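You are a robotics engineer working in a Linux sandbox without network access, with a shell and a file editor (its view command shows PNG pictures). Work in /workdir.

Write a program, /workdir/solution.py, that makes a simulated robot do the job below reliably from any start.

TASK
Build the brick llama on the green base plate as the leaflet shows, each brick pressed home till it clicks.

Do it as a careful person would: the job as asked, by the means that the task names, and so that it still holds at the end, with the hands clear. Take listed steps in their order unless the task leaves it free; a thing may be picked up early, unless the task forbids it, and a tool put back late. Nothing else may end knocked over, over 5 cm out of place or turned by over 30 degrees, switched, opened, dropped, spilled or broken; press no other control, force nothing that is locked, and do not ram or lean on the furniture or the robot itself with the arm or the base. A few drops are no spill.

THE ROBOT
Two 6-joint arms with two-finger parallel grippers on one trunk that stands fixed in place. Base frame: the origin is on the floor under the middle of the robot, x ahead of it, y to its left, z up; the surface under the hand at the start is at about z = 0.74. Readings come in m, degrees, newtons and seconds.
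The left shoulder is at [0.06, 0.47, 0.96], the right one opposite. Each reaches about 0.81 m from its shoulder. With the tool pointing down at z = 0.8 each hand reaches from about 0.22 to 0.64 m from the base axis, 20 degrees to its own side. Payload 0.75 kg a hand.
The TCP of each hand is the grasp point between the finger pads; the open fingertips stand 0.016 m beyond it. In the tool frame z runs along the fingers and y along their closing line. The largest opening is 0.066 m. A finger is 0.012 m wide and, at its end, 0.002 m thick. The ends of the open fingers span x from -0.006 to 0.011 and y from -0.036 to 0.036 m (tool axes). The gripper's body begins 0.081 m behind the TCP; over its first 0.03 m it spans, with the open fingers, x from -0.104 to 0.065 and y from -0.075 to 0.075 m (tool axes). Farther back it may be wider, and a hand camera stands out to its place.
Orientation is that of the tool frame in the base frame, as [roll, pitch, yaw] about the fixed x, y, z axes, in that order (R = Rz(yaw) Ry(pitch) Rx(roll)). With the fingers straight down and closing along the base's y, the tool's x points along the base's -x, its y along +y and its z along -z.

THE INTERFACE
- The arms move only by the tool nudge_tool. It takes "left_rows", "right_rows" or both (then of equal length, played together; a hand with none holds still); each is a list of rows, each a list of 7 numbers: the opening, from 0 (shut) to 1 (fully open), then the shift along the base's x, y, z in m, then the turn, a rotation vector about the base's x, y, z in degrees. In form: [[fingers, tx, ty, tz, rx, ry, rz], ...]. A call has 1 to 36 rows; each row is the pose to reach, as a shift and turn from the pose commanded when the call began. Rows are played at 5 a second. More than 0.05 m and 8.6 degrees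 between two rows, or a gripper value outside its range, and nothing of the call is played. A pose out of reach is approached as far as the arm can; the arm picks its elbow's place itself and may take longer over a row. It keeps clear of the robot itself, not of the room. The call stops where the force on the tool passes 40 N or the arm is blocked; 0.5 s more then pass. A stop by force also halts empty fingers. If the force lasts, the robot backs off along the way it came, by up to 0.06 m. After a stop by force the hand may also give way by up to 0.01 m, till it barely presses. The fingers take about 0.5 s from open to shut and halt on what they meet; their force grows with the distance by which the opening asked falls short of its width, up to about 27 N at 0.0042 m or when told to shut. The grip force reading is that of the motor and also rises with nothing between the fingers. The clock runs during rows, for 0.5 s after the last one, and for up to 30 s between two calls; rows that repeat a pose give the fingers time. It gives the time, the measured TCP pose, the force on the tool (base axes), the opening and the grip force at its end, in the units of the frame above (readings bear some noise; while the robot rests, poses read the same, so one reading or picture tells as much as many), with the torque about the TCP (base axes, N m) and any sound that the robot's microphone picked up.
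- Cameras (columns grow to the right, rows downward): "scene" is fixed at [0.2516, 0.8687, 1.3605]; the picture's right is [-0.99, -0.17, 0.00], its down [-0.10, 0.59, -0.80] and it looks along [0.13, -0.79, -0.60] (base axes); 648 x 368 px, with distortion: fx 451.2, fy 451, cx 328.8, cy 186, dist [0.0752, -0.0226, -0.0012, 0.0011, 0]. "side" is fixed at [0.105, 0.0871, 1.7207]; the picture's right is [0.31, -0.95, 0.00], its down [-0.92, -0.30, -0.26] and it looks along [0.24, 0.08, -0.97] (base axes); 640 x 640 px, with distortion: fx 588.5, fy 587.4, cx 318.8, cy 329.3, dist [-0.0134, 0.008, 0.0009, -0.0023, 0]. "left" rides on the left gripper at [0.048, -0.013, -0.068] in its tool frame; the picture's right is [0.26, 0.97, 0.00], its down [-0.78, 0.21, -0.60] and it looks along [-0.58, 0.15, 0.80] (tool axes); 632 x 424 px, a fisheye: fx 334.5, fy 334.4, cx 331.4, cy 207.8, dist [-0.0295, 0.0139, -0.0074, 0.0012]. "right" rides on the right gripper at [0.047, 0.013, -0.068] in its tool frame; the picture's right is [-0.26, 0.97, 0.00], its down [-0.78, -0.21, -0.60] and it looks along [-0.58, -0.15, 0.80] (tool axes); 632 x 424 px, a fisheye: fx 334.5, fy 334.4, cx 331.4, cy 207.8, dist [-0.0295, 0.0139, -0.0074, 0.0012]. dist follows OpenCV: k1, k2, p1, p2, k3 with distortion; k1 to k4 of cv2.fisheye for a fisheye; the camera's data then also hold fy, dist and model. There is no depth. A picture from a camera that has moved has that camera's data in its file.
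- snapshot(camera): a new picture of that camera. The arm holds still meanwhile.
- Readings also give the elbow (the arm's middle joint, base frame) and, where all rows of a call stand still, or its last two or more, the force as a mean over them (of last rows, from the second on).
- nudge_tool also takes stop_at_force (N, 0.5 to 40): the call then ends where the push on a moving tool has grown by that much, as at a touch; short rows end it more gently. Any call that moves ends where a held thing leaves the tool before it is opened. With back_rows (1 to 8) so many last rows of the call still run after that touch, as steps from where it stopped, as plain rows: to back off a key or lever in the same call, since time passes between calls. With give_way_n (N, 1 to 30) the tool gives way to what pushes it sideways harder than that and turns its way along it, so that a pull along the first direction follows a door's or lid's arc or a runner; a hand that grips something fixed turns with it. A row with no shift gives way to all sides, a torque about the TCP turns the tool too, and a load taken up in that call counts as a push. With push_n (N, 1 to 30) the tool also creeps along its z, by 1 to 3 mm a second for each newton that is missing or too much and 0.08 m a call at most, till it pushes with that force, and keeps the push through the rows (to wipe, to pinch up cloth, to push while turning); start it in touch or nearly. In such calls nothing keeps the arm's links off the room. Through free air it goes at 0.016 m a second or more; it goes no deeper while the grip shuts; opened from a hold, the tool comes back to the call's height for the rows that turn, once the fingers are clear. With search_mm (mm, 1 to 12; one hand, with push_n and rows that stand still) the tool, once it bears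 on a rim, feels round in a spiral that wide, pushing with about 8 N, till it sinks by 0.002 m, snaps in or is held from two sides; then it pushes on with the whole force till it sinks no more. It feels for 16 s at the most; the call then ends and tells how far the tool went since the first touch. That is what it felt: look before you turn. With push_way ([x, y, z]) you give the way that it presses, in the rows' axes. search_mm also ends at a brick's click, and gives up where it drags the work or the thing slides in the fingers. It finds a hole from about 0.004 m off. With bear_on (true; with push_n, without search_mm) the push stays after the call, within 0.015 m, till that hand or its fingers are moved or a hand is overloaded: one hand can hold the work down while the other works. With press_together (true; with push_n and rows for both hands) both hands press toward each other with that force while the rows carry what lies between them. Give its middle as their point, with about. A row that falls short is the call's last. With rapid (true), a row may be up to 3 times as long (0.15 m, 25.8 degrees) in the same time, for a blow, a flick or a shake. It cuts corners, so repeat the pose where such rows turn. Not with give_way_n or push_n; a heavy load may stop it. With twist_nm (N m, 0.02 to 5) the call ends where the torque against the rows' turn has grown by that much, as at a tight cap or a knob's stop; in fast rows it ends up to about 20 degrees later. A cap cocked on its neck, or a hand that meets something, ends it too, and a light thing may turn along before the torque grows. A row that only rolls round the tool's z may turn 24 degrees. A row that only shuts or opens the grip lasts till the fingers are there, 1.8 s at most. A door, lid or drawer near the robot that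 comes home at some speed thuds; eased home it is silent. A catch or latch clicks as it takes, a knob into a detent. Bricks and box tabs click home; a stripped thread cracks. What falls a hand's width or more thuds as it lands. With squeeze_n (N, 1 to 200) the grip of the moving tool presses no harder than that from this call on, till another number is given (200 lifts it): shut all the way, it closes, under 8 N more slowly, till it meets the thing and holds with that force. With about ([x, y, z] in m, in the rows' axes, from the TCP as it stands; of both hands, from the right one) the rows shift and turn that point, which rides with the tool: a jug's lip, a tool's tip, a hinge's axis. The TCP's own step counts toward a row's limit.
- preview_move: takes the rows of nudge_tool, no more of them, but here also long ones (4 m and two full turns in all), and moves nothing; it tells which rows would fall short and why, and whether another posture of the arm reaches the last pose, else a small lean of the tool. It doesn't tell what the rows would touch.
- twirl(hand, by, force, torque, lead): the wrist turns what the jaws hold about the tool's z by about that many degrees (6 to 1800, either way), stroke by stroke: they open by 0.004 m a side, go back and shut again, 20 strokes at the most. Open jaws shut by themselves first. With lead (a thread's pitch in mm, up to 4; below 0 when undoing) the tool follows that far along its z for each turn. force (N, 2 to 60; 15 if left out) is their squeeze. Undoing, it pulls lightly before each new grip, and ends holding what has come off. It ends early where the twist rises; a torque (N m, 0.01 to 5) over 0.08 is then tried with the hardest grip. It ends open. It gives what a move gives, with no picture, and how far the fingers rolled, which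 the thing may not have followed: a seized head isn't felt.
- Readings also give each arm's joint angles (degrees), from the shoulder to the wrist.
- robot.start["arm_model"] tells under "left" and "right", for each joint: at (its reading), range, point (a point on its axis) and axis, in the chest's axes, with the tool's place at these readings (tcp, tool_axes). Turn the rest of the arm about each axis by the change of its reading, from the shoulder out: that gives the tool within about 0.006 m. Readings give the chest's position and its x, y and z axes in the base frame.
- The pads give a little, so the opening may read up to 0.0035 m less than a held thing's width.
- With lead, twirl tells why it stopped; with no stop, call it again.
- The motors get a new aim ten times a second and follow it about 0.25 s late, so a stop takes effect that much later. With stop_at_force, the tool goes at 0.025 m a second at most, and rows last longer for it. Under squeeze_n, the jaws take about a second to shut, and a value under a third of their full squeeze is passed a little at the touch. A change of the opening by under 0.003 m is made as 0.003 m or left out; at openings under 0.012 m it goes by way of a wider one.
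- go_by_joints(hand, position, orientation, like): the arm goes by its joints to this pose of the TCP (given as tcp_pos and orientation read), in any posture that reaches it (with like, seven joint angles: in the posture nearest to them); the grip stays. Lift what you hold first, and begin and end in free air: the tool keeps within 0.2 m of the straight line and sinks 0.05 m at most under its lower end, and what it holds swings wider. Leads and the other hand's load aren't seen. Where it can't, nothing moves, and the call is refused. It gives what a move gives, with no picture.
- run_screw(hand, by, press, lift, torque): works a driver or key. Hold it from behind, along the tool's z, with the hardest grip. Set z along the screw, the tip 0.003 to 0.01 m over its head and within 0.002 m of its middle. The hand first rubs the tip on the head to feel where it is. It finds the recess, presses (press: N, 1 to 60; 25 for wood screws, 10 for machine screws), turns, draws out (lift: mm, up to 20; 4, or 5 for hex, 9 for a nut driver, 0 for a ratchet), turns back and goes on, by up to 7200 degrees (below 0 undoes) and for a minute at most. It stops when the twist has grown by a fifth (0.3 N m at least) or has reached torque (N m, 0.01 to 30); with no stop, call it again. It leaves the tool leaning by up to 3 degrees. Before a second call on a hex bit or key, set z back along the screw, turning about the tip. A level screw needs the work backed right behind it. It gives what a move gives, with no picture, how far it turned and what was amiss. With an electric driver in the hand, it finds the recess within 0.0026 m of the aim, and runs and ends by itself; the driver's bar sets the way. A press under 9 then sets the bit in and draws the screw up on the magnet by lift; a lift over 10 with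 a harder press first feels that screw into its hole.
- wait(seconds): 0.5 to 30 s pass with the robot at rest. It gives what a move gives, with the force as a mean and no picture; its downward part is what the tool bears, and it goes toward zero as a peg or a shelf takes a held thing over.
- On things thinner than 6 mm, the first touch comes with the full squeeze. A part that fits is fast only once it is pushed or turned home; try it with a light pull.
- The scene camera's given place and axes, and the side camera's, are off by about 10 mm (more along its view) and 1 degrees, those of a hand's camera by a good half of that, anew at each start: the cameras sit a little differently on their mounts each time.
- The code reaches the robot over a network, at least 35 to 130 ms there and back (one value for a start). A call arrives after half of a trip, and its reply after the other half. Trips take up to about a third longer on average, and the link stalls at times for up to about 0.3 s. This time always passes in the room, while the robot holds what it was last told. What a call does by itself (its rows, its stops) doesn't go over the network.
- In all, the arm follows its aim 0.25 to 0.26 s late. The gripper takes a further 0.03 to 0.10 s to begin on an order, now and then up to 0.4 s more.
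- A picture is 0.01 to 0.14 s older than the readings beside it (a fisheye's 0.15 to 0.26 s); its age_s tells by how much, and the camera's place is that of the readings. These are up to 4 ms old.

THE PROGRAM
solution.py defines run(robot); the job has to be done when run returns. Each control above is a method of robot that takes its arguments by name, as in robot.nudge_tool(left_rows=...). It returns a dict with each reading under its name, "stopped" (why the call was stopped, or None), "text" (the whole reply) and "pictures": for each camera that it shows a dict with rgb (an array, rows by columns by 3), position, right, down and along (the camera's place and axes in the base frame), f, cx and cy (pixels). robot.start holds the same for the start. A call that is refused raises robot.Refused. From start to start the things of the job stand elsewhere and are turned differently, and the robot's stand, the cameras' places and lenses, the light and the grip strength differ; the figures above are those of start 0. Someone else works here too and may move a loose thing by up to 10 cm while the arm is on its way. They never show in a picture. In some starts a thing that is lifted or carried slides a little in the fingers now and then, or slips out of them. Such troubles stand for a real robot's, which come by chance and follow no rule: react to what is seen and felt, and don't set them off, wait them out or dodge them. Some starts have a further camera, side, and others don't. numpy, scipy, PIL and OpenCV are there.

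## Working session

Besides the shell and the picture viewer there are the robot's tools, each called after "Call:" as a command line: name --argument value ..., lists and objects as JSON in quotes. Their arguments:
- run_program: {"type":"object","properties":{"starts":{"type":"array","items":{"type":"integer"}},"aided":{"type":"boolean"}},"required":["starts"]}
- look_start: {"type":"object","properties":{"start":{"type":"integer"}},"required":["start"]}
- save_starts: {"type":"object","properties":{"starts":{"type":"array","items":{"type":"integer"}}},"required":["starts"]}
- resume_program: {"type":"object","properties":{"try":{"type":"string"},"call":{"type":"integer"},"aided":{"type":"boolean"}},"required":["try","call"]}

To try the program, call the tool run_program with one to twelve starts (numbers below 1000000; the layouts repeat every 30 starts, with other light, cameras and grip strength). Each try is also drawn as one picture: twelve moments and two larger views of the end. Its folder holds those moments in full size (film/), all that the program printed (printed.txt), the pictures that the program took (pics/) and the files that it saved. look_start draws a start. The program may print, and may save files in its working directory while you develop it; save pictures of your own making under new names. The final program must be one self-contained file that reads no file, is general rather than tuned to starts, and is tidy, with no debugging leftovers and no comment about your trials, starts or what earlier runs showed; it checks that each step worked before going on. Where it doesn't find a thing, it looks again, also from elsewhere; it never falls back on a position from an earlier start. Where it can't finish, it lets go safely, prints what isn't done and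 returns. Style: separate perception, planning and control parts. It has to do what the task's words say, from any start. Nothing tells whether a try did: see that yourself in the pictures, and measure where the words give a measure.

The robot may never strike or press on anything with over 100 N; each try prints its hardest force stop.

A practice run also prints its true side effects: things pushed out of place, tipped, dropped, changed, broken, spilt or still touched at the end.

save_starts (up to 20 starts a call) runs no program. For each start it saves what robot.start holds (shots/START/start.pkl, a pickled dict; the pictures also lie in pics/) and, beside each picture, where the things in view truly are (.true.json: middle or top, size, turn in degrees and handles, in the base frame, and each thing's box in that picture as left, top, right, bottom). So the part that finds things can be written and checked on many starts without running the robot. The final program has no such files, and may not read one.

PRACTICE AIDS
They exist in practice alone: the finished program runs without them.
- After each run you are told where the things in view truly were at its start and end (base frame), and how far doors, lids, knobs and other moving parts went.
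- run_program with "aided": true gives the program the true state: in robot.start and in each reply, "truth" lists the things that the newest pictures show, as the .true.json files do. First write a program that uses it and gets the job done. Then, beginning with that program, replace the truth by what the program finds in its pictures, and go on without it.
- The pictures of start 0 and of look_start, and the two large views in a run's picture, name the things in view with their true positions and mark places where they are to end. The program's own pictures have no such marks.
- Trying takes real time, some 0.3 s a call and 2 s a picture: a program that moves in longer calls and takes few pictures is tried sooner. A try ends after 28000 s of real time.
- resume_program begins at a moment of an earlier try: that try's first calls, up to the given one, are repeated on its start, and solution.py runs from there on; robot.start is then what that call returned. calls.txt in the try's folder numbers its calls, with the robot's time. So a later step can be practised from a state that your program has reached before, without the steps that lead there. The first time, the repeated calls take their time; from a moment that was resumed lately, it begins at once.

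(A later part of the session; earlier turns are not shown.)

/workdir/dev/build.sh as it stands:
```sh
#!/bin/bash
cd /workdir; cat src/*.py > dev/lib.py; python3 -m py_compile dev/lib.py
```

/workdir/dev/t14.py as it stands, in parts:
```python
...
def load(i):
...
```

```bash
cd /workdir && cat src/e_calibrate.py src/f_scene.py dev/dbg.py
```

```text
class Eye:
    """Where an arm's tool and camera truly are, given the angles that its motors read."""

    def __init__(self, kinematics, mount):
        self.kinematics = kinematics
        self.mount = mount
        self.errors = np.zeros(12)

    @property
    def offsets(self):
        return self.errors[:6]

    def tool(self, angles):
        return self.kinematics.tool(angles + self.offsets)

    def camera(self, angles):
        return self.tool(angles) @ self.mount @ pose(self.errors[6:9], self.errors[9:])


@dataclass(eq=False)
class Shot:
    """A picture with the arm's readings, and the things found in it."""

    eye: Eye
    angles: np.ndarray
    picture: Picture
    things: list = field(default_factory=list)

    def correct(self):
        """Moves the picture and its things to where the eye's present errors put them."""
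        change = self.eye.camera(self.angles) @ inv(self.picture.eye)
        self.picture.eye = change @ self.picture.eye
        self.picture.blockers = [planes @ inv(change) for planes in self.picture.blockers]
        for thing in self.things:
            thing.place = change @ thing.place


def landmarks_of(shots):
    """Groups the clear findings of the shots by thing, as lists of (number of the shot, thing, its place)."""
    findings = [(k, t) for k, shot in enumerate(shots) for t in shot.things if t.evidence > 15 and t.quality > 0.45]
    groups = []
    for k, thing in sorted(findings, key=lambda finding: -finding[1].evidence):
        options = []
        for group in groups:
            _, first, there = group[0]
            if first.kind == thing.kind and all(k != other for other, _, _ in group):
                place = thing.kind.shape.turned_like(thing.place, there)
                step = difference(there, place)
                options.append((norm(step[:2]) / (35 * MM) + abs(step[5]) / (25 * DEG), group, place))
        misfit, group, place = min(options, key=lambda option: option[0], default=(2, None, None))
        if misfit < 1:
            group.append((k, thing, place))
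        else:
            groups.append([(k, thing, thing.place)])
    return groups


def calibrate(shots):
    """Finds the joint and mount errors with which all shots show the same things, lying on the board."""
    eyes = list(dict.fromkeys(shot.eye for shot in shots))
    groups = landmarks_of(shots)
    if not groups:
        return np.inf
    sightings = [(k, n, thing.kind.shape.box[[0, 3, 5, 6]], place)
                 for n, group in enumerate(groups) for k, thing, place in group]
    which_shot, which_group, corners = (np.array([sighting[i] for sighting in sightings]) for i in range(3))
    rays = unit(np.array([apply(inv(shots[k].picture.eye) @ place, box) for k, _, box, place in sightings]))
    error_size = np.tile(np.repeat([2 * DEG, 0.7 * MM, 0.3 * DEG], [6, 3, 3]), len(eyes))
    count = len(error_size)

    def misfit(values, width):
        for eye, errors in zip(eyes, values[:count].reshape(-1, 12)):
            eye.errors = errors
        marks = values[count:].reshape(-1, 6)
        turns = Rotation.from_euler("xyz", marks[:, 3:]).as_matrix()
        points = corners @ turns[which_group].transpose(0, 2, 1) + marks[which_group, None, :3]
        cameras = np.array([inv(shot.eye.camera(shot.angles)) for shot in shots])
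        seen = (unit(apply(cameras[which_shot], points)) - rays).reshape(len(rays), -1) / 0.002
        lying = (marks[:, 2:5] - [BOARD_Z, 0, 0]) / [0.4 * MM, 0.5 * DEG, 0.5 * DEG]
        softened = [part / np.sqrt(1 + (norm(part)[:, None] / width) ** 2) for part in (seen, lying)]
        return np.r_[softened[0].ravel(), softened[1].ravel(), values[:count] / error_size]

    values = np.r_[np.concatenate([eye.errors for eye in eyes]),
                   np.ravel([(*group[0][2][:2, 3], BOARD_Z, 0, 0, yaw_of(group[0][2])) for group in groups])]
    for width in (100, 15, 4):
        values = least_squares(misfit, values, x_scale=0.01, max_nfev=8, args=(width,)).x
    rest = misfit(values, np.inf)[:rays.size].reshape(len(rays), -1)
    for shot in shots:
        shot.correct()
    return np.median(norm(rest))


CLOTH_Z = 0.784
BULKY_Z = 0.820


class Scene:
    """What is known of the table: the loose bricks, the plate with what is built on it, the board, the leaflet."""

    CELL = 4 * MM

    def __init__(self):
        self.loose = []
        self.built = []
        self.plate = None
        self.board = None
        self.leaflet_x = 0.62
        self.heights = np.full((1, 1), BULKY_Z)

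    @property
    def to_do(self):
        return LLAMA[len(self.built):]

    def missing(self):
        """The kinds of brick of which fewer are known than are still needed."""
        return list(Counter(step.kind for step in self.to_do) - Counter(thing.kind for thing in self.loose))

    def model(self, built=None):
        """The plate and the bricks on it, as shapes with their poses."""
        parts = [] if self.plate is None else model_parts(self.built if built is None else built)
        return [(shape, self.plate @ place) for shape, place in parts]

    def on_board(self, points, margin):
        return outside(points * [1, 1, 0], self.board) < -margin

    def height_under(self, points):
        """How high the things beside the board may stand under these points."""
        cells = np.clip(((points[:, :2] - AREA[0]) / self.CELL).astype(int), 0, np.array(self.heights.shape) - 1)
        return self.heights[tuple(cells.T)]

    def map_table(self, pictures):
        """Finds the blue board, the leaflet's foot where the board passes out of sight, and bulky bystanders."""
        xs, ys = (np.arange(low, high + 0.05, self.CELL) for low, high in AREA.T)
        cells = grid(xs, ys, [BOARD_Z])
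        seen, blue, bulky, cloth = np.zeros((4, len(cells)), bool)
        for picture in pictures:
            rgb = sample(picture.image, picture.project(cells))
            clear = picture.shows(cells) & (norm(cells - picture.eye[:3, 3]) < 0.45)
            blue |= clear & (norm(hue_of(rgb) - picture.cast) < 0.14)
            colours = picture.colours(rgb)
            bulky |= clear & np.isin(colours, ("board", "yellow", "green"))
            cloth |= clear & (colours == "teal")
            seen |= clear

        def blobs(mask, size):
            return cv2.morphologyEx(mask.reshape(len(xs), -1).astype(np.uint8), cv2.MORPH_OPEN, np.ones((size, size)))

        count, labels = cv2.connectedComponents(blobs(blue, 3), connectivity=4)
        if count < 2:
            return
        board = labels == 1 + np.bincount(labels.ravel())[1:].argmax()
        columns = board[:, board.sum(0) > 0.5 * board.sum(0).max()]
        self.leaflet_x = xs[-1] - np.median(columns[::-1].argmax(0)) * self.CELL
        front = cells[board.ravel() & (cells[:, 0] < self.leaflet_x), :2]
        self.board = np.insert(hull_planes(front), 2, 0, axis=1)
        beside = ~self.on_board(cells, -20 * MM) & (cells[:, 0] < self.leaflet_x)
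        high = cv2.dilate(blobs(bulky & beside, 8), np.ones((9, 9)))
        low = cv2.dilate(blobs((cloth | ~seen) & beside, 6), np.ones((19, 19))) & beside.reshape(high.shape)
        self.heights = np.select([high > 0, low > 0], [BULKY_Z, CLOTH_Z], BOARD_Z)

    def plausible(self, thing):
        return (thing.quality > 0.33 and thing.evidence > 8 and thing.middle[0] < self.leaflet_x
                and thing.middle[2] > TABLE_Z)

    def masked(self, picture):
        """The picture with the plate and the bricks on it counted as in the way."""
        return picture.behind(shape.planes @ inv(place) for shape, place in self.model())

    def learn(self, picture, found):
        """Takes in the bricks found in a picture, and drops known ones that it plainly shows to be gone."""
        for old in list(self.loose):
            filling = apply(old.place, old.kind.shape.filling)
            others = [t.kind.shape.planes @ inv(t.place) for t in self.loose if not t.overlaps(old)]
            if picture.shows(filling).mean() > 0.5 and norm(old.middle - picture.eye[:3, 3]) < 0.3:
                again = refined(picture, old.kind, old.place)
                found = found + [again]
                if again.quality < 0.2 and again.view > 0.4 and picture.behind(others).shows(filling).mean() > 0.7:
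                    self.loose.remove(old)
        new = apart(filter(self.plausible, found), lambda thing: thing.evidence)
        self.loose = apart(new + self.loose, lambda t: t.evidence * t.view * (1 if t in new else 0.7))

    def look_over(self, picture, centre, radius, fallen=False):
        picture = self.masked(picture)
        self.learn(picture, find_things(picture, KINDS, centre, radius, fallen))

    def locate_plate(self, pictures, guesses):
        """Finds the plate near one of the guesses; tells whether it did."""
        fit = find_model(pictures, self.built, guesses)
        if fit.quality() > 0.4 and fit.evidence() > 30:
            self.plate = fit.place
            return True
        return False

    def search_plate(self, picture):
        """Looks for the plate all over a picture; tells whether it was found."""
        overhead = Overhead(picture, np.maximum(picture.eye[:2, 3] - 0.25, AREA[0]),
                            np.minimum(picture.eye[:2, 3] + 0.25, AREA[1]), BOARD_Z)
        green = overhead.clear & (picture.colours(overhead.image) == PLATE.colour)
        green[int((self.leaflet_x - overhead.low[0]) / MM):] = False
        if green.sum() < 1500:
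            return False
        middle = overhead.low + np.median(np.argwhere(green), 0) * MM
        matches = overhead.search(PLATE.shape, middle, 60 * MM)[:2]
        return self.locate_plate([picture], [place @ turn for _, place in matches for turn in PLATE.shape.alike()])
import sys,pickle; sys.path.insert(0,'/workdir/dev')
from lib import *
np.set_printoptions(suppress=True,linewidth=200,precision=2)
def canvas(pic,k=2,gamma=0.7):
    return cv2.resize((255*(np.clip(pic.image[...,::-1],0,255)/255)**gamma).astype(np.uint8),None,fx=k,fy=k,interpolation=cv2.INTER_CUBIC)
def draw(pic,outline,T,img=None,k=2,col=None,raw=False):
    img=canvas(pic,k) if img is None else img
    s=outline if raw else pic.visible(outline,T)
    for u,K in zip(pic.project(apply(T,s.points)),s.kinds):
        if abs(u).max()<5000: cv2.circle(img,tuple(((u+0.5)*k*16-8).astype(int).tolist()),12,col or [(0,0,255),(0,255,255),(255,0,255),(255,255,0)][K],-1,cv2.LINE_AA,4)
    return img
def shade_blockers(pic,img,k=2):
    uv=grid(np.arange(0,pic.size[0],4.),np.arange(0,pic.size[1],4.));P=pic.eye[:3,3]+pic.rays(uv)*0.3
    for u in uv[~pic.shows(P)]: cv2.circle(img,(int(u[0]*k),int(u[1]*k)),1,(0,200,0),-1)
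    return img
def tile(ims,cols,path='/workdir/v/a.png',scale=1):
    ims=list(ims);h=max(i.shape[0] for i in ims);w=max(i.shape[1] for i in ims)
    ims=[cv2.copyMakeBorder(i,0,h-i.shape[0],0,w-i.shape[1],cv2.BORDER_CONSTANT) for i in ims]
    ims+=[ims[0]*0]*(-len(ims)%cols);o=np.vstack([np.hstack(ims[i:i+cols]) for i in range(0,len(ims),cols)])
    cv2.imwrite(path,o if scale==1 else cv2.resize(o,None,fx=scale,fy=scale,interpolation=cv2.INTER_AREA))
def tpose(t): return flat_pose(*t['centre'][:2],t['foot_top_z'][0],np.radians(t['yaw']))
def fmt(d): return ' '.join('%6.2f'%v for v in np.r_[d[:3]*1e3,d[3:]/DEG])
def extra(rep): return [l for l in rep['text'].split('\n') if l and not l.startswith(('clock','left_','right_','chest','left joints','right joints'))]
```

```bash
cd /workdir && cat src/g_plan.py
```

```text
# =============================================================================
# Planning
# =============================================================================

LEAFLET_SLOPE = 60 * DEG
TIP_HEIGHT = 8.5 * MM
PICK_HOVER = 60 * MM
PLACE_HOVER = 40 * MM
PICK_SLACK = 1 * MM
PRESS_SLACK = 10 * MM
LEANS = np.array([0, 8, -8, 16, -16, 24, -24, 30, -30, 35, -35, 40, -40, 44, 48]) * DEG


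class Room:
    """What the hand has to keep off: the table, the leaflet, bricks, and whatever stands beside the board."""

    def __init__(self, scene, without=(), built=None, model=True):
        self.scene = scene
        parts = [(thing.kind.shape, thing.place) for thing in scene.loose if thing not in without]
        parts += scene.model(built) if model else []
        self.frames = np.array([inv(place @ pose(shape.box.mean(0))) for shape, place in parts]).reshape(-1, 4, 4)
        self.halves = np.array([np.ptp(shape.box, axis=0) / 2 for shape, _ in parts]).reshape(-1, 1, 3)

    def distance(self, points):
        """How far points are from the nearest brick or the leaflet."""
        beyond = abs(apply(self.frames, points)) - self.halves
        bricks = (norm(np.maximum(beyond, 0)) + np.minimum(beyond.max(-1), 0)).min(0, initial=1)
        leaflet = (points - [self.scene.leaflet_x, 0, BOARD_Z]) @ [-np.sin(LEAFLET_SLOPE), 0, np.cos(LEAFLET_SLOPE)]
        return np.minimum(bricks, leaflet)

    def clearance(self, kinematics, tool, gap, load=None):
        """The room left around the hand, the forearm and the points of a load, given in the tool frame."""
        local, margins = hand_points(round(gap, 3))
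        forearm = np.linspace(kinematics.wrist(tool), kinematics.elbow(kinematics.angles(tool)), 10)
        points, margins = np.r_[apply(tool, local), forearm], np.r_[margins, np.full(10, 0.05)]
        floor = np.where(margins > 5 * MM, self.scene.height_under(points), BOARD_Z)
        room = (np.minimum(self.distance(points), points[:, 2] - floor) - margins).min()
        if load is not None:
            carried = apply(tool, load)
            room = min(room, self.distance(carried).min(), carried[:, 2].min() - BOARD_Z)
        return room

    def opening(self, kinematics, tools, width):
        """The widest of some finger gaps round a brick that keeps the hand clear at these poses, or None."""
        for side, needed in ((10, 6), (7, 4), (5, 2.5), (3.5, 1.5)):
            gap = min(width + 2 * side * MM, FULL_GAP)
            if all(self.clearance(kinematics, tool, gap) > needed * MM for tool in tools):
                return gap
        return None

    def route(self, kinematics, start, goal, gap, load=None):
        """Joint angles from one tool pose to another, over the lowest of some heights that is clear."""
        def lifted(tool, z):
            high = raised(tool, max(z - tool[2, 3], 0))
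            inward = unit((kinematics.shoulder - kinematics.wrist(high)) * [1, 1, 0])
            while kinematics.slack(high) < 0:
                high = shifted(high, 5 * MM * inward)
            return high

        needed = min(22 * MM, *(self.clearance(kinematics, end, gap, load) - 3 * MM for end in (start, goal)))
        best = -np.inf, None
        for z in (0, *np.arange(0.82, 1.04, 0.03)):
            over = [kinematics.angles(lifted(end, z)) for end in (start, goal)]
            legs = [kinematics.line(start, kinematics.tool(over[0])), kinematics.arc(*over),
                    kinematics.line(kinematics.tool(over[1]), goal)]
            rooms = [min(self.clearance(kinematics, kinematics.tool(a), gap, load) for a in leg) for leg in legs]
            room = min(rooms[0] - needed, rooms[1] - 22 * MM, rooms[2] - needed)
            if room > best[0] + 1 * MM:
                best = room, np.concatenate(legs)
            if room > 0:
                break
        return best[1]


@dataclass(eq=False)
class Grasp:
    """The tool's pose in a brick's frame."""

    tool: np.ndarray
    width: float
    lean: float
    skew: float


def grasp_at(point, heading, lean, width, skew=0.0):
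    """A grasp with the lower corner of the fingertips at the height of the point, and the pads centred over it."""
    axes = tool_axes(heading + skew, lean)
    tip = point + 4.5 * MM * (abs(np.sin(lean)) * UP + axes[:, 2] * [1, 1, 0])
    return Grasp(pose(tip - axes @ FINGERTIP, axes), width, lean, skew)


@lru_cache
def grasps_of(shape, held_at=0.0, widest=33 * MM):
    """The grasps of an upright brick, that many studs along its length from its middle."""
    point = np.array([held_at * PITCH, 0, TIP_HEIGHT])
    quarters = (0, 2) if held_at else range(4)
    ways = [(quarter * np.pi / 2, 2 * shape.half[1 - quarter % 2]) for quarter in quarters]
    return [grasp_at(point, heading, lean, width) for heading, width in ways for lean in LEANS if width < widest]


def lifting_grasps(shape):
    """The grasps that are good for carrying an upright brick."""
    places = [-0.3] if shape.form == "slope" else [0, -1.5, 1.5] if shape.half[0] > 2 * PITCH else [0]
    return [grasp for held_at in places for grasp in grasps_of(shape, held_at, 50 * MM)]


def fetching_grasps(shape):
    """Grasps askew or near an end, which only serve to fetch a brick from the limit of the reach."""
    grasps = []
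    for quarter in (0, 2) if shape.form == "slope" else range(4):
        along, across = shape.half[quarter % 2], shape.half[1 - quarter % 2]
        spare = 0 if shape.form in ("slope", "round") else max(along - 14 * MM, 0)
        skews = np.array([-45, -30, -15, 15, 30] if shape.form == "round" else [-20, -10, 0, 10, 20]) * DEG
        for skew, lean in grid(skews, LEANS[abs(LEANS) > 20 * DEG]) if across < 25 * MM else ():
            point = rot((0, 0, quarter * np.pi / 2))[:, 0] * -spare * np.sign(lean) + TIP_HEIGHT * UP
            point[0] -= 0.3 * PITCH * (shape.form == "slope")
            width = 2 * across if shape.form == "round" else 2 * across / np.cos(skew) + 20 * MM * abs(np.tan(skew))
            grasps.append(grasp_at(point, quarter * np.pi / 2, lean, width, skew))
    return grasps


def backed(tool, distance):
    return tool @ pose(-distance * UP)


def strain(kinematics, tools, least):
    """The cost of working near the end of the reach; infinite with less than the least slack."""
    slack = kinematics.slack(tools)
    return np.where(slack < least, np.inf, (np.maximum(least + 30 * MM - slack, 0) / (20 * MM)) ** 2)


def lean_cost(grasp, pressing):
    return (grasp.lean / ((14 if pressing else 32) * DEG)) ** 2


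def promising(costs, count=300):
    """Indices of finite costs from the least upward, skipping more and more of them."""
    order = np.argsort(costs, None)[:np.isfinite(costs).sum()]
    ranks = np.unique(np.geomspace(1, len(order), count).astype(int)) - 1 if len(order) else []
    return zip(*np.unravel_index(order[ranks], costs.shape))


@dataclass(eq=False)
class Move:
    """One hand takes a brick from a place to a goal: onto the llama as a step, or elsewhere on the board.

    Without a loose brick, the hand carries the plate by the brick of the step.
    """

    side: str
    brick: Thing
    place: np.ndarray
    grasp: Grasp
    goal: np.ndarray
    step: Step = None
    cost: float = 0.0


class Planner:
    """Chooses what to do next from what is known of the scene."""

    def __init__(self, scene, arms):
        self.scene, self.arms = scene, arms
        self.site = None
        self.failures = []

    def wariness(self, side, tool):
        """A cost for doing again what has just failed."""
        return 3 * sum(side == other and norm(difference(tool, failed) / np.repeat([0.02, 0.3], 3)) < 1
                       for other, failed in self.failures)

    def can_pick(self, side, room, tool, width):
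        kinematics, poses = self.arms[side], [tool, backed(tool, 15 * MM), backed(tool, PICK_HOVER)]
        return (all(kinematics.reaches(p, PICK_SLACK) for p in (*poses, raised(tool, PLACE_HOVER)))
                and room.opening(kinematics, poses, width) is not None)

    def can_place(self, side, room, tool, width, slack):
        kinematics, poses = self.arms[side], [tool, raised(tool, 12 * MM), raised(tool, PLACE_HOVER)]
        return all(kinematics.reaches(p, slack) for p in poses) and room.opening(kinematics, poses, width) is not None

    def effort(self, side, tool, slack):
        kinematics = self.arms[side]
        return float(strain(kinematics, tool, slack)) + 0.4 * (kinematics.angles(tool)[5] / (120 * DEG)) ** 2

    def ways_to_press(self, step, plate, leeway=2.5):
        """The hands and grasps that could press the brick of a step home, as (cost, side, grasp)."""
        stand = copy.copy(self.scene)
        stand.plate = plate
        room = Room(stand, without=stand.loose, built=LLAMA[:LLAMA.index(step)])
        ways = []
        for side in self.arms:
            for grasp in grasps_of(step.kind.shape, step.held_at):
                tool = plate @ step.place @ grasp.tool
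                if abs(grasp.lean) < 33 * DEG and self.can_place(side, room, tool, grasp.width, PRESS_SLACK):
                    cost = self.effort(side, tool, PRESS_SLACK) + lean_cost(grasp, True) + self.wariness(side, tool)
                    ways.append((cost, side, grasp))
        least = min((way[0] for way in ways), default=0)
        return [way for way in ways if way[0] < least + leeway]

    def ways_to_pick(self, brick, room, options, turns=None):
        """Of options (cost, side, grasp), the moves that can pick the brick up, the cheapest first."""
        moves = []
        for cost, side, grasp in options:
            for turn in turns or brick.kind.shape.alike():
                tool = brick.place @ turn @ grasp.tool
                if self.arms[side].slack(tool) > PICK_SLACK:
                    total = cost + self.effort(side, tool, PICK_SLACK) + self.wariness(side, tool)
                    moves.append(Move(side, brick, brick.place @ turn, grasp, None, cost=total))
        return (move for move in sorted(moves, key=lambda move: move.cost)
                if self.can_pick(move.side, room, move.place @ move.grasp.tool, move.grasp.width))

    def ways_to_lift(self, brick, room):
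        """The moves that can lift a brick in any way, those with a good grasp first."""
        for grasps in (lifting_grasps, fetching_grasps):
            options = [(lean_cost(grasp, False) + grasp.width / 0.05 + norm(apply(grasp.tool, FINGERTIP)[:2]) / 0.02, side, grasp)
                       for grasp in grasps(brick.kind.shape) for side in self.arms]
            found = False
            for move in self.ways_to_pick(brick, room, options, brick.kind.shape.alike()[:1]):
                found = True
                yield move
            if found:
                return

    def spots(self, shape, room, reserved):
        """Poses on the board with free room around a brick, and the cost of each."""
        points = grid(np.arange(0.26, 0.58, 0.015), np.arange(-0.3, 0.45, 0.015), [BOARD_Z])
        poses = flat_poses(np.concatenate([np.c_[points, np.full(len(points), yaw)] for yaw in np.arange(12) * np.pi / 6]))
        poses = poses[self.scene.on_board(apply(poses, shape.box), 12 * MM).all(1)]
        edge = apply(poses, box_skin([*np.c_[-shape.half, shape.half], (5 * MM, 5 * MM)], 17 * MM)[::2])
        free = room.distance(edge.reshape(-1, 3)).reshape(len(poses), -1).min(1)
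        if reserved is not None:
            free = np.minimum(free, (abs(apply(inv(reserved), edge)[..., :2]) - PLATE.shape.half).max(-1).min(1))
        return poses[free > 16 * MM], np.maximum(45 * MM - free[free > 16 * MM], 0) / (15 * MM)

    def stage(self, brick, step, lifts):
        """A move that lays a brick on a free spot from which, in its turn, one hand can press it home."""
        room, later_room = Room(self.scene, [brick]), self.room_at(step, [brick])
        poses, costs = self.spots(brick.kind.shape, room, None if step is LLAMA[0] else self.site)
        presses = self.ways_to_press(step, later_room.scene.plate, leeway=2.5)
        if not (lifts and presses and len(poses)):
            return None
        costs += norm(poses[:, :3, 3] - brick.middle) / 0.3
        costs += np.min([cost + strain(self.arms[side], poses @ turn @ grasp.tool, PICK_SLACK + 8 * MM)
                         for cost, side, grasp in presses for turn in brick.kind.shape.alike()], 0)
        totals = np.array([costs + lift.cost + strain(self.arms[lift.side], poses @ lift.grasp.tool, PICK_SLACK + 3 * MM)
                           for lift in lifts])
        for k, n in promising(totals):
            lift, goal = lifts[k], poses[n]
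            if (self.can_place(lift.side, room, goal @ lift.grasp.tool, lift.grasp.width, PICK_SLACK)
                    and any(self.ways_to_pick(Thing(brick.kind, goal), later_room, presses))):
                return replace(lift, goal=goal)
        return None

    def room_at(self, step, without):
        """The room as it will be when a step's turn has come."""
        later = copy.copy(self.scene)
        later.built = LLAMA[:LLAMA.index(step)]
        later.plate = self.site if self.site is not None and later.built else later.plate
        return Room(later, without)

    def awkwardness(self, plates):
        """For a stack of plate poses, the cost of the hardest step that is left."""
        return np.max([np.min([lean_cost(grasp, True) + strain(arm, plates @ raised(step.place, 0.02) @ grasp.tool, PRESS_SLACK)
                               for arm in self.arms.values() for grasp in grasps_of(step.kind.shape, step.held_at)
                               if abs(grasp.lean) < 20 * DEG], 0) for step in self.scene.to_do], 0)

    def in_the_way(self, plates, brick):
        points = apply(brick.place, brick.kind.shape.filling) - plates[:, None, :3, 3]
        return (abs(points @ plates[:, :3, :2]) - PLATE.shape.half).max(-1).min(-1) < 16 * MM

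    def choose_site(self):
        """A pose for the plate where building is easy and few bricks lie."""
        plates = flat_poses(grid(np.arange(0.28, 0.52, 0.015), np.arange(-0.2, 0.4, 0.015), [BOARD_Z], np.arange(24) * np.pi / 12))
        plates = plates[self.scene.on_board(apply(plates, PLATE.shape.box), 10 * MM).all(1)]
        centre = np.mean([brick.middle for brick in self.scene.loose], 0)
        costs = 3 * self.awkwardness(plates) + sum(self.in_the_way(plates, brick) for brick in self.scene.loose)
        costs += norm(plates[:, :3, 3] - centre) / 0.15
        room = Room(self.scene, self.scene.loose, model=False)
        return next((plates[n] for n in promising(costs) if self.carry_plate(plates[n], room)), None)

    def carry_plate(self, site, room):
        """A move that takes the plate to the site by one of its top bricks."""
        built = self.scene.built or LLAMA[:1]
        tops = [s for s in built if not any(o.layer > s.layer and abs(o.middle - s.middle) < 2 for o in built)]
        for step in sorted(tops, key=lambda s: abs(s.middle - 5)):
            around = Room(self.scene, built=[other for other in built if other is not step])
            place = self.scene.plate @ step.place
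            options = [(lean_cost(grasp, False) + self.effort(side, place @ grasp.tool, PICK_SLACK), side, grasp)
                       for side in self.arms for grasp in grasps_of(step.kind.shape, step.held_at)]
            for cost, side, grasp in sorted(options, key=lambda option: option[0]):
                if (cost < np.inf and self.can_place(side, room, site @ step.place @ grasp.tool, grasp.width, PICK_SLACK)
                        and self.can_pick(side, around, place @ grasp.tool, grasp.width)):
                    return Move(side, None, place, grasp, site @ step.place, step)
        return None

    def assignment(self):
        """A loose brick for each step that is left, as far as there are any; the best known and nearest first."""
        counts, chosen = Counter(step.kind for step in self.scene.to_do), {}
        for kind, count in counts.items():
            bricks = sorted((t for t in self.scene.loose if t.kind == kind), key=lambda t: -t.evidence * t.view)[:count]
            bricks.sort(key=lambda t: min(norm(t.middle - arm.shoulder) for arm in self.arms.values()))
            chosen.update(zip((step for step in self.scene.to_do if step.kind == kind), bricks))
        return {step: chosen[step] for step in self.scene.to_do if step in chosen}

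    def put_aside(self, step, bricks, unblock=True):
        """A move that stages the brick of a step or, first, a brick that is in the hand's way there."""
        brick = bricks[step]
        lifts = self.ways_to_lift(brick, Room(self.scene, [brick]))
        move = self.stage(brick, step, list(islice(lifts, 12)))
        if move or not unblock:
            return move
        for lift in islice(self.ways_to_lift(brick, Room(self.scene, bricks.values())), 6):
            for other in bricks:
                alone = Room(self.scene, [t for t in self.scene.loose if t is not bricks[other]])
                if other is not step and not self.can_pick(lift.side, alone, lift.place @ lift.grasp.tool, lift.grasp.width):
                    move = self.put_aside(other, bricks, unblock=False)
                    if move:
                        return move
        return None

    def build_step(self, step, bricks):
        presses = self.ways_to_press(step, self.scene.plate)
        for brick in sorted((b for b in bricks.values() if b.kind == step.kind), key=lambda b: b is not bricks[step]):
            for move in self.ways_to_pick(brick, Room(self.scene, [brick]), presses):
                return replace(move, step=step, goal=self.scene.plate @ step.place)
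        return self.put_aside(step, bricks)

    def face_plate(self):
        """Turns the llama's nose to the handier end of the bare plate."""
        plates = self.scene.plate @ np.array(PLATE.shape.alike())
        first = [min((way[0] for way in self.ways_to_press(LLAMA[0], plate)), default=50) for plate in plates]
        self.scene.plate = plates[np.argmin(3 * np.minimum(self.awkwardness(plates), 2) + first)]

    def moves(self):
        """The moves that are called for, the most urgent first; None stands for one that cannot be made."""
        scene, bricks = self.scene, self.assignment()
        if not scene.built:
            self.face_plate()
        if self.awkwardness(scene.plate[None])[0] < (2 if len(scene.built) < 2 else 4):
            self.site = None
        elif self.site is None:
            self.site = self.choose_site()
        for step in list(bricks)[1:]:
            used = [bricks[earlier] for earlier in bricks if LLAMA.index(earlier) <= LLAMA.index(step)]
            if not any(self.ways_to_lift(bricks[step], self.room_at(step, used))):
                yield self.put_aside(step, bricks)
        if self.site is not None and scene.built:
            in_the_way = [step for step in bricks if self.in_the_way(self.site[None], bricks[step])[0]]
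            yield from (self.put_aside(step, bricks) for step in in_the_way)
            if not in_the_way:
                yield self.carry_plate(self.site, Room(scene, model=False))
        if scene.to_do[0] in bricks:
            yield self.build_step(scene.to_do[0], bricks)

    def next_move(self):
        return next(filter(None, self.moves()), None)
```

```bash
cd /workdir && bash dev/build.sh && echo ok
```

```text
ok
```

Call:
run_program --starts '[0]' --aided true

```text
start 0: the program ran to its end; ended at 276 s after 103 calls; force stops 0; side effects: llama is still touched; picture: runs/014_start0/film.png
truly, at the start (base frame, m): green base plate middle [0.509, 0.143, 0.751], turned 171.0 degrees; brown two-by-two brick middle [0.399, 0.068, 0.758], turned -172.0 degrees; brown two-by-two brick middle [0.36, 0.121, 0.758], turned 7.0 degrees; white two-by-two brick middle [0.282, -0.053, 0.758], turned 20.0 degrees; white two-by-two brick middle [0.461, -0.059, 0.758], turned -169.0 degrees; white two-by-six brick middle [0.484, 0.274, 0.758], turned 88.0 degrees; white two-by-two sloped brick middle [0.341, 0.238, 0.758], turned -89.0 degrees; red two-by-two brick middle [0.568, 0.225, 0.758], turned -22.0 degrees; white two-by-three brick middle [0.566, -0.081, 0.758], turned 69.0 degrees; yellow round brick middle [0.287, 0.06, 0.758], turned -114.0 degrees; pink two-by-two brick middle [0.331, 0.294, 0.758], turned 152.0 degrees; white two-by-two brick middle [0.431, 0.406, 0.756], turned 171.0 degrees; beige two-by-three brick middle [0.567, 0.008, 0.758], turned 119.0 degrees; white two-by-two sloped brick middle [0.273, 0.419, 0.752], turned 176.0 degrees; brown one-by-two brick middle [0.413, 0.325, 0.758], turned -163.0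 degrees; folded teal t-shirt middle [0.455, -0.24, 0.771], turned -89.0 degrees
truly, at the end (base frame, m): green base plate middle [0.511, 0.14, 0.751], turned 171.0 degrees; brown two-by-two brick middle [0.558, 0.133, 0.764], turned -99.0 degrees; brown two-by-two brick middle [0.495, 0.143, 0.764], turned 81.0 degrees; white two-by-two brick middle [0.495, 0.143, 0.783], turned 81.0 degrees; white two-by-two brick middle [0.461, -0.059, 0.758], turned -169.0 degrees; white two-by-six brick middle [0.532, 0.132, 0.807], turned 170.0 degrees; white two-by-two sloped brick middle [0.341, 0.238, 0.758], turned -89.0 degrees; red two-by-two brick middle [0.568, 0.225, 0.758], turned -23.0 degrees; white two-by-three brick middle [0.566, -0.081, 0.758], turned 69.0 degrees; yellow round brick middle [0.287, 0.06, 0.758], turned -114.0 degrees; pink two-by-two brick middle [0.331, 0.294, 0.758], turned 152.0 degrees; white two-by-two brick middle [0.558, 0.132, 0.783], turned 81.0 degrees; beige two-by-three brick middle [0.567, 0.008, 0.758], turned 119.0 degrees; white two-by-two sloped brick middle [0.273, 0.419, 0.752], turned 176.0 degrees; brown one-by-two brick middle [0.413, 0.325, 0.758], turned -164.0 degrees; blue play board middle [0.565, 0.15, 0.743], turned -90.0 degrees
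 pose is now th']
    #11 rel  -0.77   0.04  -0.17   0.09   0.46  -0.30 q [0.55 0.61] plate  -2.82   1.17   0.12  -0.01  -0.03   0.01
c54 t165 r166 left white 2x2 step 2 lean 16 skew 0 [434. 402.] -> [560. 131.] head -10
    #14 rel   0.95  -0.89   7.16   0.19  -0.49  -0.08 q [0.56 0.66] plate   0.41   0.07  -0.38   0.04   0.04  -0.03
    #15 rel   0.46  -1.27   6.03  -0.45   0.22  -0.03 q [0.58 0.67] plate  -0.65   0.47   0.13   0.16   0.12  -0.32
    #16 rel  -0.30   1.05   7.51   0.34  -0.01  -0.22 q [0.57 0.68] plate   0.78  -0.53  -0.52  -0.20  -0.19   0.15
    #17 rel  -0.35   0.07   7.12  -0.05  -0.03  -0.19 q [0.59 0.69] plate  -0.25   0.08   0.43  -0.04   0.07   0.10
    t198 F [-4.3, 2.5, 0.7] ['the left tool went since the first touch: [0.0018, -0.0011, -0.003]', 'heard: click', 'stopped in row 5 (left hand): it sank and bears again, or is held from two sides; the commanded pose is now th']
    #18 rel  -0.35   0.18   0.09   0.31  -0.67   0.06 q [0.59 0.64] plate  -2.44   0.97   0.03  -0.07  -0.02   0.07
c73 t201 r197 left white 2x2 step 3 lean 0 skew 0 [283. -56.] -> [499. 140.] head -10
    #21 rel   0.76  -1.20  10.11  -0.02  -0.07  -0.14 q [0.67 0.66] plate   0.13  -0.10  -0.08   0.15   0.02  -0.14
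    #22 rel  -0.06   0.41   6.07   0.02   0.32   0.32 q [0.68 0.66] plate   0.07   0.30   0.11   0.08   0.09   0.04
    t229 F [-4.1, 3.4, -0.9] ['the left tool went since the first touch: [0.0001, 0.0, -0.0029]', 'heard: click', 'stopped in row 5 (left hand): it sank and bears again, or is held from two sides; the commanded pose is now th']
    #23 rel  -0.25   0.12   0.09  -0.01   0.46   0.13 q [0.68 0.64] plate  -0.20   0.32   0.22  -0.01  -0.01   0.10
c89 t233 r223 left white 2x6 step 4 lean 8 skew 0 [486. 272.] -> [531. 134.] head -10
    #26 rel   0.59  -1.22   4.32  -0.22  -0.20  -0.10 q [0.63 0.65] plate  -0.29  -0.25  -0.30   0.15  -0.03  -0.02
    #27 rel  -0.52   0.32   8.96   0.05  -0.27  -0.11 q [0.62 0.7 ] plate   0.13   0.23  -0.55  -0.03   0.25   0.17
    t276 F [-9.6, 6.2, 8.0] ['the left tool went since the first touch: [0.0007, -0.0021, -0.0007]']
    #28 rel  -6.40   4.18   4.23   0.56  -0.40  -0.17 q [0.63 0.72] plate   3.10  -0.77   0.08  -0.05   0.12  -0.21
Traceback (most recent call last):
  File "/workdir/dev/lib.py", line 1736, in carry_out
    self.attach(move) if move.step else self.put_down(move)
    ~~~~~~~~~~~^^^^^^
  File "/workdir/dev/lib.py", line 1727, in attach
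    raise Mishap("no click")
lib.Mishap: no click
```

```bash
cd /workdir && head -c 5000 runs/014_start0/printed.txt; ls runs/014_start0
```

```text
cal [ 0.53  0.32 -0.56 -1.94  0.23 -1.02]   0.14   1.14   0.86  -0.07  -0.12  -0.12
cal [ 0.75  0.31 -0.21 -2.79 -0.2   3.34]   0.19   0.56   1.30  -0.19   0.10   0.14
misfit 1.40 leaflet 0.664 missing [] n 14 plate (array([510.44, 140.78, 745.81]), np.float64(170.52846371080372))
c20 t66 r103 left brown 2x2 step 0 lean 0 skew 0 [362. 119.] -> [495. 143.] head -9
    #3 rel   1.51   0.41   7.51   0.80   0.18  -0.36 q [0.68 0.66] plate   0.28  -0.14   0.02  -0.11  -0.06   0.03
    #4 rel   0.68   0.44   6.28  -0.12   0.05   0.35 q [0.67 0.65] plate   0.03  -0.02   0.04   0.01  -0.04   0.00
    #5 rel  -0.22  -0.34   7.22  -0.01  -0.06  -0.10 q [0.65 0.66] plate   0.16   0.09   0.00   0.01   0.12  -0.09
    t128 F [-2.1, 1.0, 0.7] ['the left tool went since the first touch: [0.001, -0.0003, -0.004]', 'heard: click', 'stopped in row 5 (left hand): it sank and bears again, or is held from two sides; the commanded pose is now th']
    #6 rel  -0.40   0.13  -0.07   0.36   0.48  -0.07 q [0.68 0.66] plate  -0.63   0.04  -0.08   0.03  -0.09   0.02
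c38 t131 r140 left brown 2x2 step 1 lean 16 skew 0 [401.  65.] -> [558. 133.] head -10
    #9 rel   1.71   1.01   5.89   0.56   0.10  -0.06 q [0.54 0.63] plate   0.18  -0.37   0.06   0.02  -0.34  -0.06
    #10 rel  -0.20   0.18   7.35  -0.44   0.16   0.06 q [0.58 0.65] plate   0.00   0.28  -0.09  -0.00  -0.05   0.12
    t161 F [-3.2, 1.2, 0.3] ['the left tool went since the first touch: [0.0021, -0.001, -0.0033]', 'heard: click', 'stopped in row 5 (left hand): it sank and bears again, or is held from two sides; the commanded pose is now th']
    #11 rel  -0.77   0.04  -0.17   0.09   0.46  -0.30 q [0.55 0.61] plate  -2.82   1.17   0.12  -0.01  -0.03   0.01
c54 t165 r166 left white 2x2 step 2 lean 16 skew 0 [434. 402.] -> [560. 131.] head -10
    #14 rel   0.95  -0.89   7.16   0.19  -0.49  -0.08 q [0.56 0.66] plate   0.41   0.07  -0.38   0.04   0.04  -0.03
    #15 rel   0.46  -1.27   6.03  -0.45   0.22  -0.03 q [0.58 0.67] plate  -0.65   0.47   0.13   0.16   0.12  -0.32
    #16 rel  -0.30   1.05   7.51   0.34  -0.01  -0.22 q [0.57 0.68] plate   0.78  -0.53  -0.52  -0.20  -0.19   0.15
    #17 rel  -0.35   0.07   7.12  -0.05  -0.03  -0.19 q [0.59 0.69] plate  -0.25   0.08   0.43  -0.04   0.07   0.10
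    t198 F [-4.3, 2.5, 0.7] ['the left tool went since the first touch: [0.0018, -0.0011, -0.003]', 'heard: click', 'stopped in row 5 (left hand): it sank and bears again, or is held from two sides; the commanded pose is now th']
    #18 rel  -0.35   0.18   0.09   0.31  -0.67   0.06 q [0.59 0.64] plate  -2.44   0.97   0.03  -0.07  -0.02   0.07
c73 t201 r197 left white 2x2 step 3 lean 0 skew 0 [283. -56.] -> [499. 140.] head -10
    #21 rel   0.76  -1.20  10.11  -0.02  -0.07  -0.14 q [0.67 0.66] plate   0.13  -0.10  -0.08   0.15   0.02  -0.14
    #22 rel  -0.06   0.41   6.07   0.02   0.32   0.32 q [0.68 0.66] plate   0.07   0.30   0.11   0.08   0.09   0.04
    t229 F [-4.1, 3.4, -0.9] ['the left tool went since the first touch: [0.0001, 0.0, -0.0029]', 'heard: click', 'stopped in row 5 (left hand): it sank and bears again, or is held from two sides; the commanded pose is now th']
    #23 rel  -0.25   0.12   0.09  -0.01   0.46   0.13 q [0.68 0.64] plate  -0.20   0.32   0.22  -0.01  -0.01   0.10
c89 t233 r223 left white 2x6 step 4 lean 8 skew 0 [486. 272.] -> [531. 134.] head -10
    #26 rel   0.59  -1.22   4.32  -0.22  -0.20  -0.10 q [0.63 0.65] plate  -0.29  -0.25  -0.30   0.15  -0.03  -0.02
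    #27 rel  -0.52   0.32   8.96   0.05  -0.27  -0.11 q [0.62 0.7 ] plate   0.13   0.23  -0.55  -0.03   0.25   0.17
    t276 F [-9.6, 6.2, 8.0] ['the left tool went since the first touch: [0.0007, -0.0021, -0.0007]']
    #28 rel  -6.40   4.18   4.23   0.56  -0.40  -0.17 q [0.63 0.72] plate   3.10  -0.77   0.08  -0.05   0.12  -0.21
Traceback (most recent call last):
  File "/workdir/dev/lib.py", line 1736, in carry_out
    self.attach(move) if move.step else self.put_down(move)
    ~~~~~~~~~~~^^^^^^
  File "/workdir/dev/lib.py", line 1727, in attach
    raise Mishap("no click")
lib.Mishap: no click
calls.txt
film
film.png
log.pkl
pics
printed.txt
shots.pkl
solution.py
state_020.pkl
state_038.pkl
state_054.pkl
state_073.pkl
state_089.pkl
```

View /workdir/runs/014_start0/film.png

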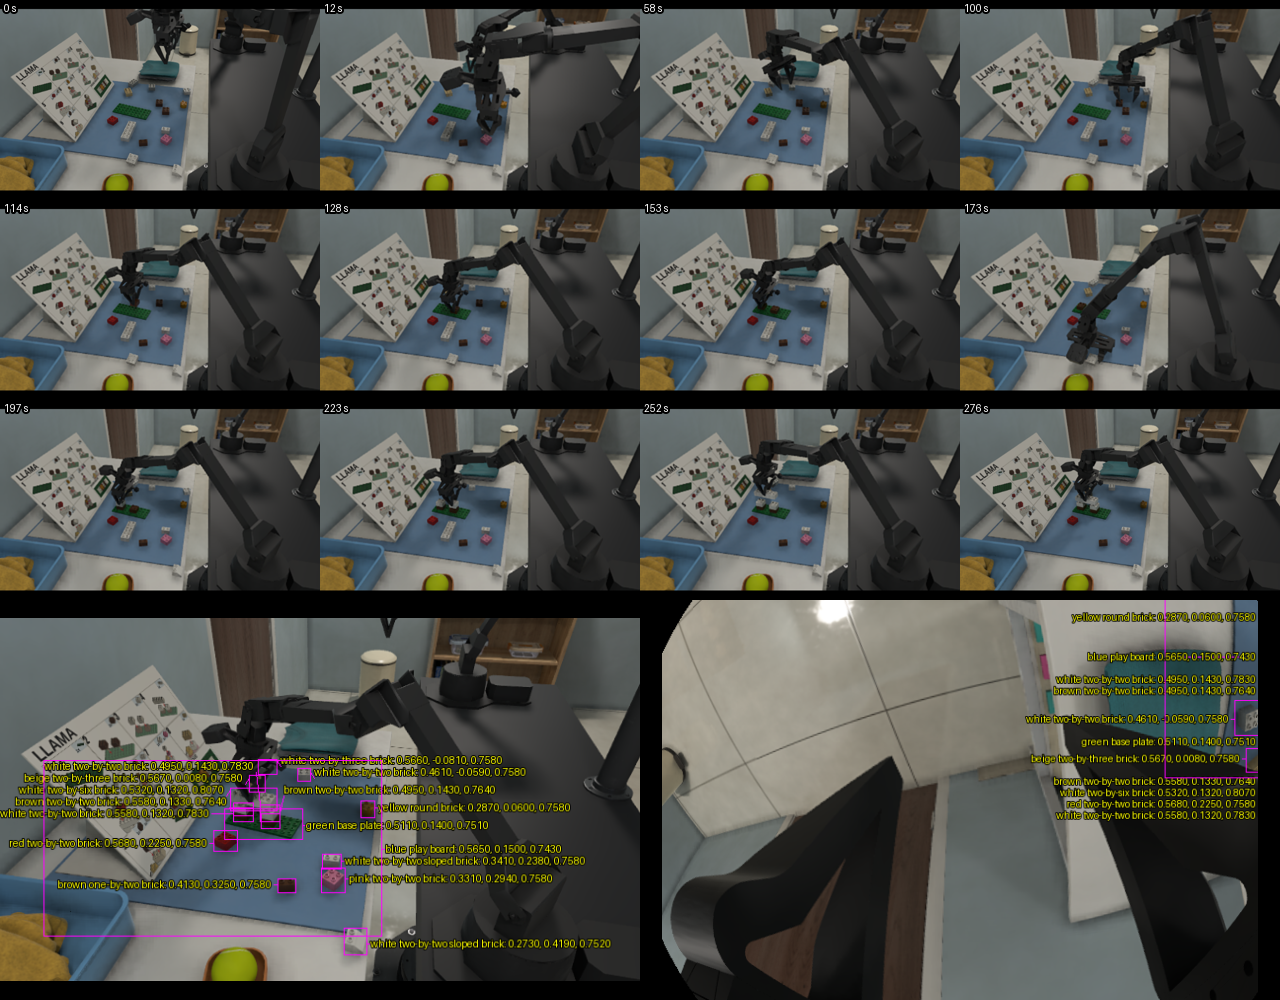

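```bash
cd /workdir; cat > dev/t20.py <<'E'
from dev import *
L=pickle.load(open(sys.argv[1]+'/log.pkl','rb'))
for i,e in enumerate(L):
    if e['kind']=='move' and e['kw']:
        for k in (i-2,i):
            m=L[k]
            print(k,'a0',m['a0']/DEG,'\n   da',(m['a']-m['a0'])/DEG,'lag',(m['aims'][-1]-m['a'])/DEG,m['F'],m['kw'].get('push_way'))
        print([l for l in e['text'].split('\n') if l and not l.startswith(('right','chest'))])
E
python3 dev/t20.py runs/014_start0 | cut -c1-900 | tail -22
```

```text
   da [ 0.1   0.35  1.05 -0.19 -2.3   0.17] lag [ 0.05  0.8  -0.65  0.04  2.15 -0.02] [-2.1, 1.0, 0.7] [-0.002553727598935346, -0.004507327091463238, -0.9999865811478857]
['clock: 127.7', 'left_tcp_pos: [0.4981, 0.1441, 0.7742]', 'left_orientation: [177.6, 1.3, 168.5]', 'left_ft_force: [-2.1, 1.0, 0.7]', 'left_mean force: [-4.01, 2.65, 12.54]', 'left_wrist_torque: [-0.2, -0.16, 0.02]', 'left_finger_gap: 0.0306', 'left_grasp_force: 27.6', 'left_joint angles: [37.6, 51.9, 0.0, 62.6, -2.9, 65.5, 27.3]', 'left_elbow: [0.2761, 0.3031, 1.0981]', "left joints allow a turn about the tool's z of: [200.0, -140.0]", 'the left tool went since the first touch: [0.001, -0.0003, -0.004]', 'heard: click', 'stopped in row 5 (left hand): it sank and bears again, or is held from two sides; the commanded pose is now the measured one']
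39 a0 [-37.21 -26.54  50.33  11.19  51.79 -30.91] 
   da [-0.24  0.64 -1.55  1.11  1.5  -0.76] lag [ 0.38  0.94  0.85 -0.82 -0.62  0.82] [-0.1, -0.7, 2.8] None
41 a0 [-37.45 -25.9   48.78  12.31  53.29 -31.66] 
   da [ 0.13  0.57  0.68  0.12 -2.57 -0.11] lag [ 0.02  0.58 -0.28 -0.27  2.42  0.26] [-3.2, 1.2, 0.3] [-0.0031581938660684315, -0.007854965218655094, -0.9999641620232776]
['clock: 160.9', 'left_tcp_pos: [0.5604, 0.1305, 0.7785]', 'left_orientation: [177.8, 18.3, 167.5]', 'left_ft_force: [-3.2, 1.2, 0.3]', 'left_mean force: [-3.54, 1.91, 10.74]', 'left_wrist_torque: [-0.12, -0.13, -0.06]', 'left_finger_gap: 0.0306', 'left_grasp_force: 26.7', 'left_joint angles: [37.3, 53.5, 0.0, 60.7, -12.4, 50.7, 31.7]', 'left_elbow: [0.2803, 0.3021, 1.0911]', "left joints allow a turn about the tool's z of: [200.0, -140.0]", 'the left tool went since the first touch: [0.0021, -0.001, -0.0033]', 'heard: click', 'stopped in row 5 (left hand): it sank and bears again, or is held from two sides; the commanded pose is now the measured one']
58 a0 [-37.37 -27.26  47.65  11.61  55.22 -30.87] 
   da [-0.07 -0.05  0.11  0.54 -0.03 -0.3 ] lag [ 0.17  1.23  0.35 -0.26 -0.01  0.03] [-0.7, 0.0, 2.2] None
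60 a0 [-37.45 -27.31  47.77  12.15  55.19 -31.18] 
   da [ 0.06  0.42  0.9   0.29 -2.53 -0.49] lag [ 0.09  0.73 -0.5  -0.44  2.38  0.64] [-4.3, 2.5, 0.7] [-0.0034660487276473536, -0.007830903063422665, -0.9999633310584077]
['clock: 197.5', 'left_tcp_pos: [0.5625, 0.1291, 0.798]', 'left_orientation: [177.8, 18.8, 167.7]', 'left_ft_force: [-4.3, 2.5, 0.7]', 'left_mean force: [-2.23, 0.62, 10.5]', 'left_wrist_torque: [-0.2, -0.18, -0.08]', 'left_finger_gap: 0.0306', 'left_grasp_force: 27.3', 'left_joint angles: [37.4, 51.9, 0.0, 59.9, -12.4, 52.7, 31.6]', 'left_elbow: [0.277, 0.3038, 1.098]', "left joints allow a turn about the tool's z of: [200.0, -140.0]", 'the left tool went since the first touch: [0.0018, -0.0011, -0.003]', 'heard: click', 'stopped in row 5 (left hand): it sank and bears again, or is held from two sides; the commanded pose is now the measured one']
74 a0 [-37.12 -28.57  48.01   1.9   70.53 -25.86] 
   da [-0.22  0.29  0.24  0.25 -0.95 -0.84] lag [-0.    1.37 -0.18 -0.08  0.56  0.47] [1.0, -1.0, 2.3] None
76 a0 [-37.34 -28.28  48.25   2.14  69.58 -26.7 ] 
   da [-0.04  0.36  0.46  0.16 -1.09 -0.04] lag [-0.11  0.79 -0.06 -0.01  0.94 -0.11] [-4.1, 3.4, -0.9] [-0.002988532002732788, -0.004024813444222425, -0.9999874346966585]
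['clock: 229.2', 'left_tcp_pos: [0.5041, 0.1401, 0.797]', 'left_orientation: [178.4, 1.6, 168.5]', 'left_ft_force: [-4.1, 3.4, -0.9]', 'left_mean force: [-1.79, 1.84, 9.89]', 'left_wrist_torque: [-0.1, -0.09, -0.02]', 'left_finger_gap: 0.0306', 'left_grasp_force: 27.2', 'left_joint angles: [37.3, 50.8, 0.0, 60.0, -2.2, 68.4, 26.6]', 'left_elbow: [0.275, 0.3059, 1.103]', "left joints allow a turn about the tool's z of: [200.0, -140.0]", 'the left tool went since the first touch: [0.0001, 0.0, -0.0029]', 'heard: click', 'stopped in row 5 (left hand): it sank and bears again, or is held from two sides; the commanded pose is now the measured one']
90 a0 [-37.8  -28.3   44.91   7.61  67.38 -28.24] 
   da [-0.1  -0.15 -0.51 -0.09  0.42 -0.19] lag [-0.09  1.12  0.77  0.15 -0.52 -0.06] [-0.5, 0.2, 2.0] None
92 a0 [-37.89 -28.45  44.4    7.52  67.8  -28.43] 
   da [-0.17  0.6  -0.04  0.17 -1.4  -0.25] lag [ 0.02  0.55  0.44 -0.02  1.25  0.1 ] [-9.6, 6.2, 8.0] [-0.0030594799628473777, -0.005224714800658949, -0.9999816707998233]
['clock: 276.0', 'left_tcp_pos: [0.5342, 0.1299, 0.8208]', 'left_orientation: [176.8, 9.6, 167.7]', 'left_ft_force: [-9.6, 6.2, 8.0]', 'left_mean force: [1.51, -0.96, 9.6]', 'left_wrist_torque: [-0.02, -0.05, 0.02]', 'left_finger_gap: 0.0306', 'left_grasp_force: 27.4', 'left_joint angles: [38.0, 50.9, 0.0, 55.6, -7.7, 66.5, 28.6]', 'left_elbow: [0.2729, 0.3029, 1.1032]', "left joints allow a turn about the tool's z of: [200.0, -140.0]", 'the left tool went since the first touch: [0.0007, -0.0021, -0.0007]']
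```

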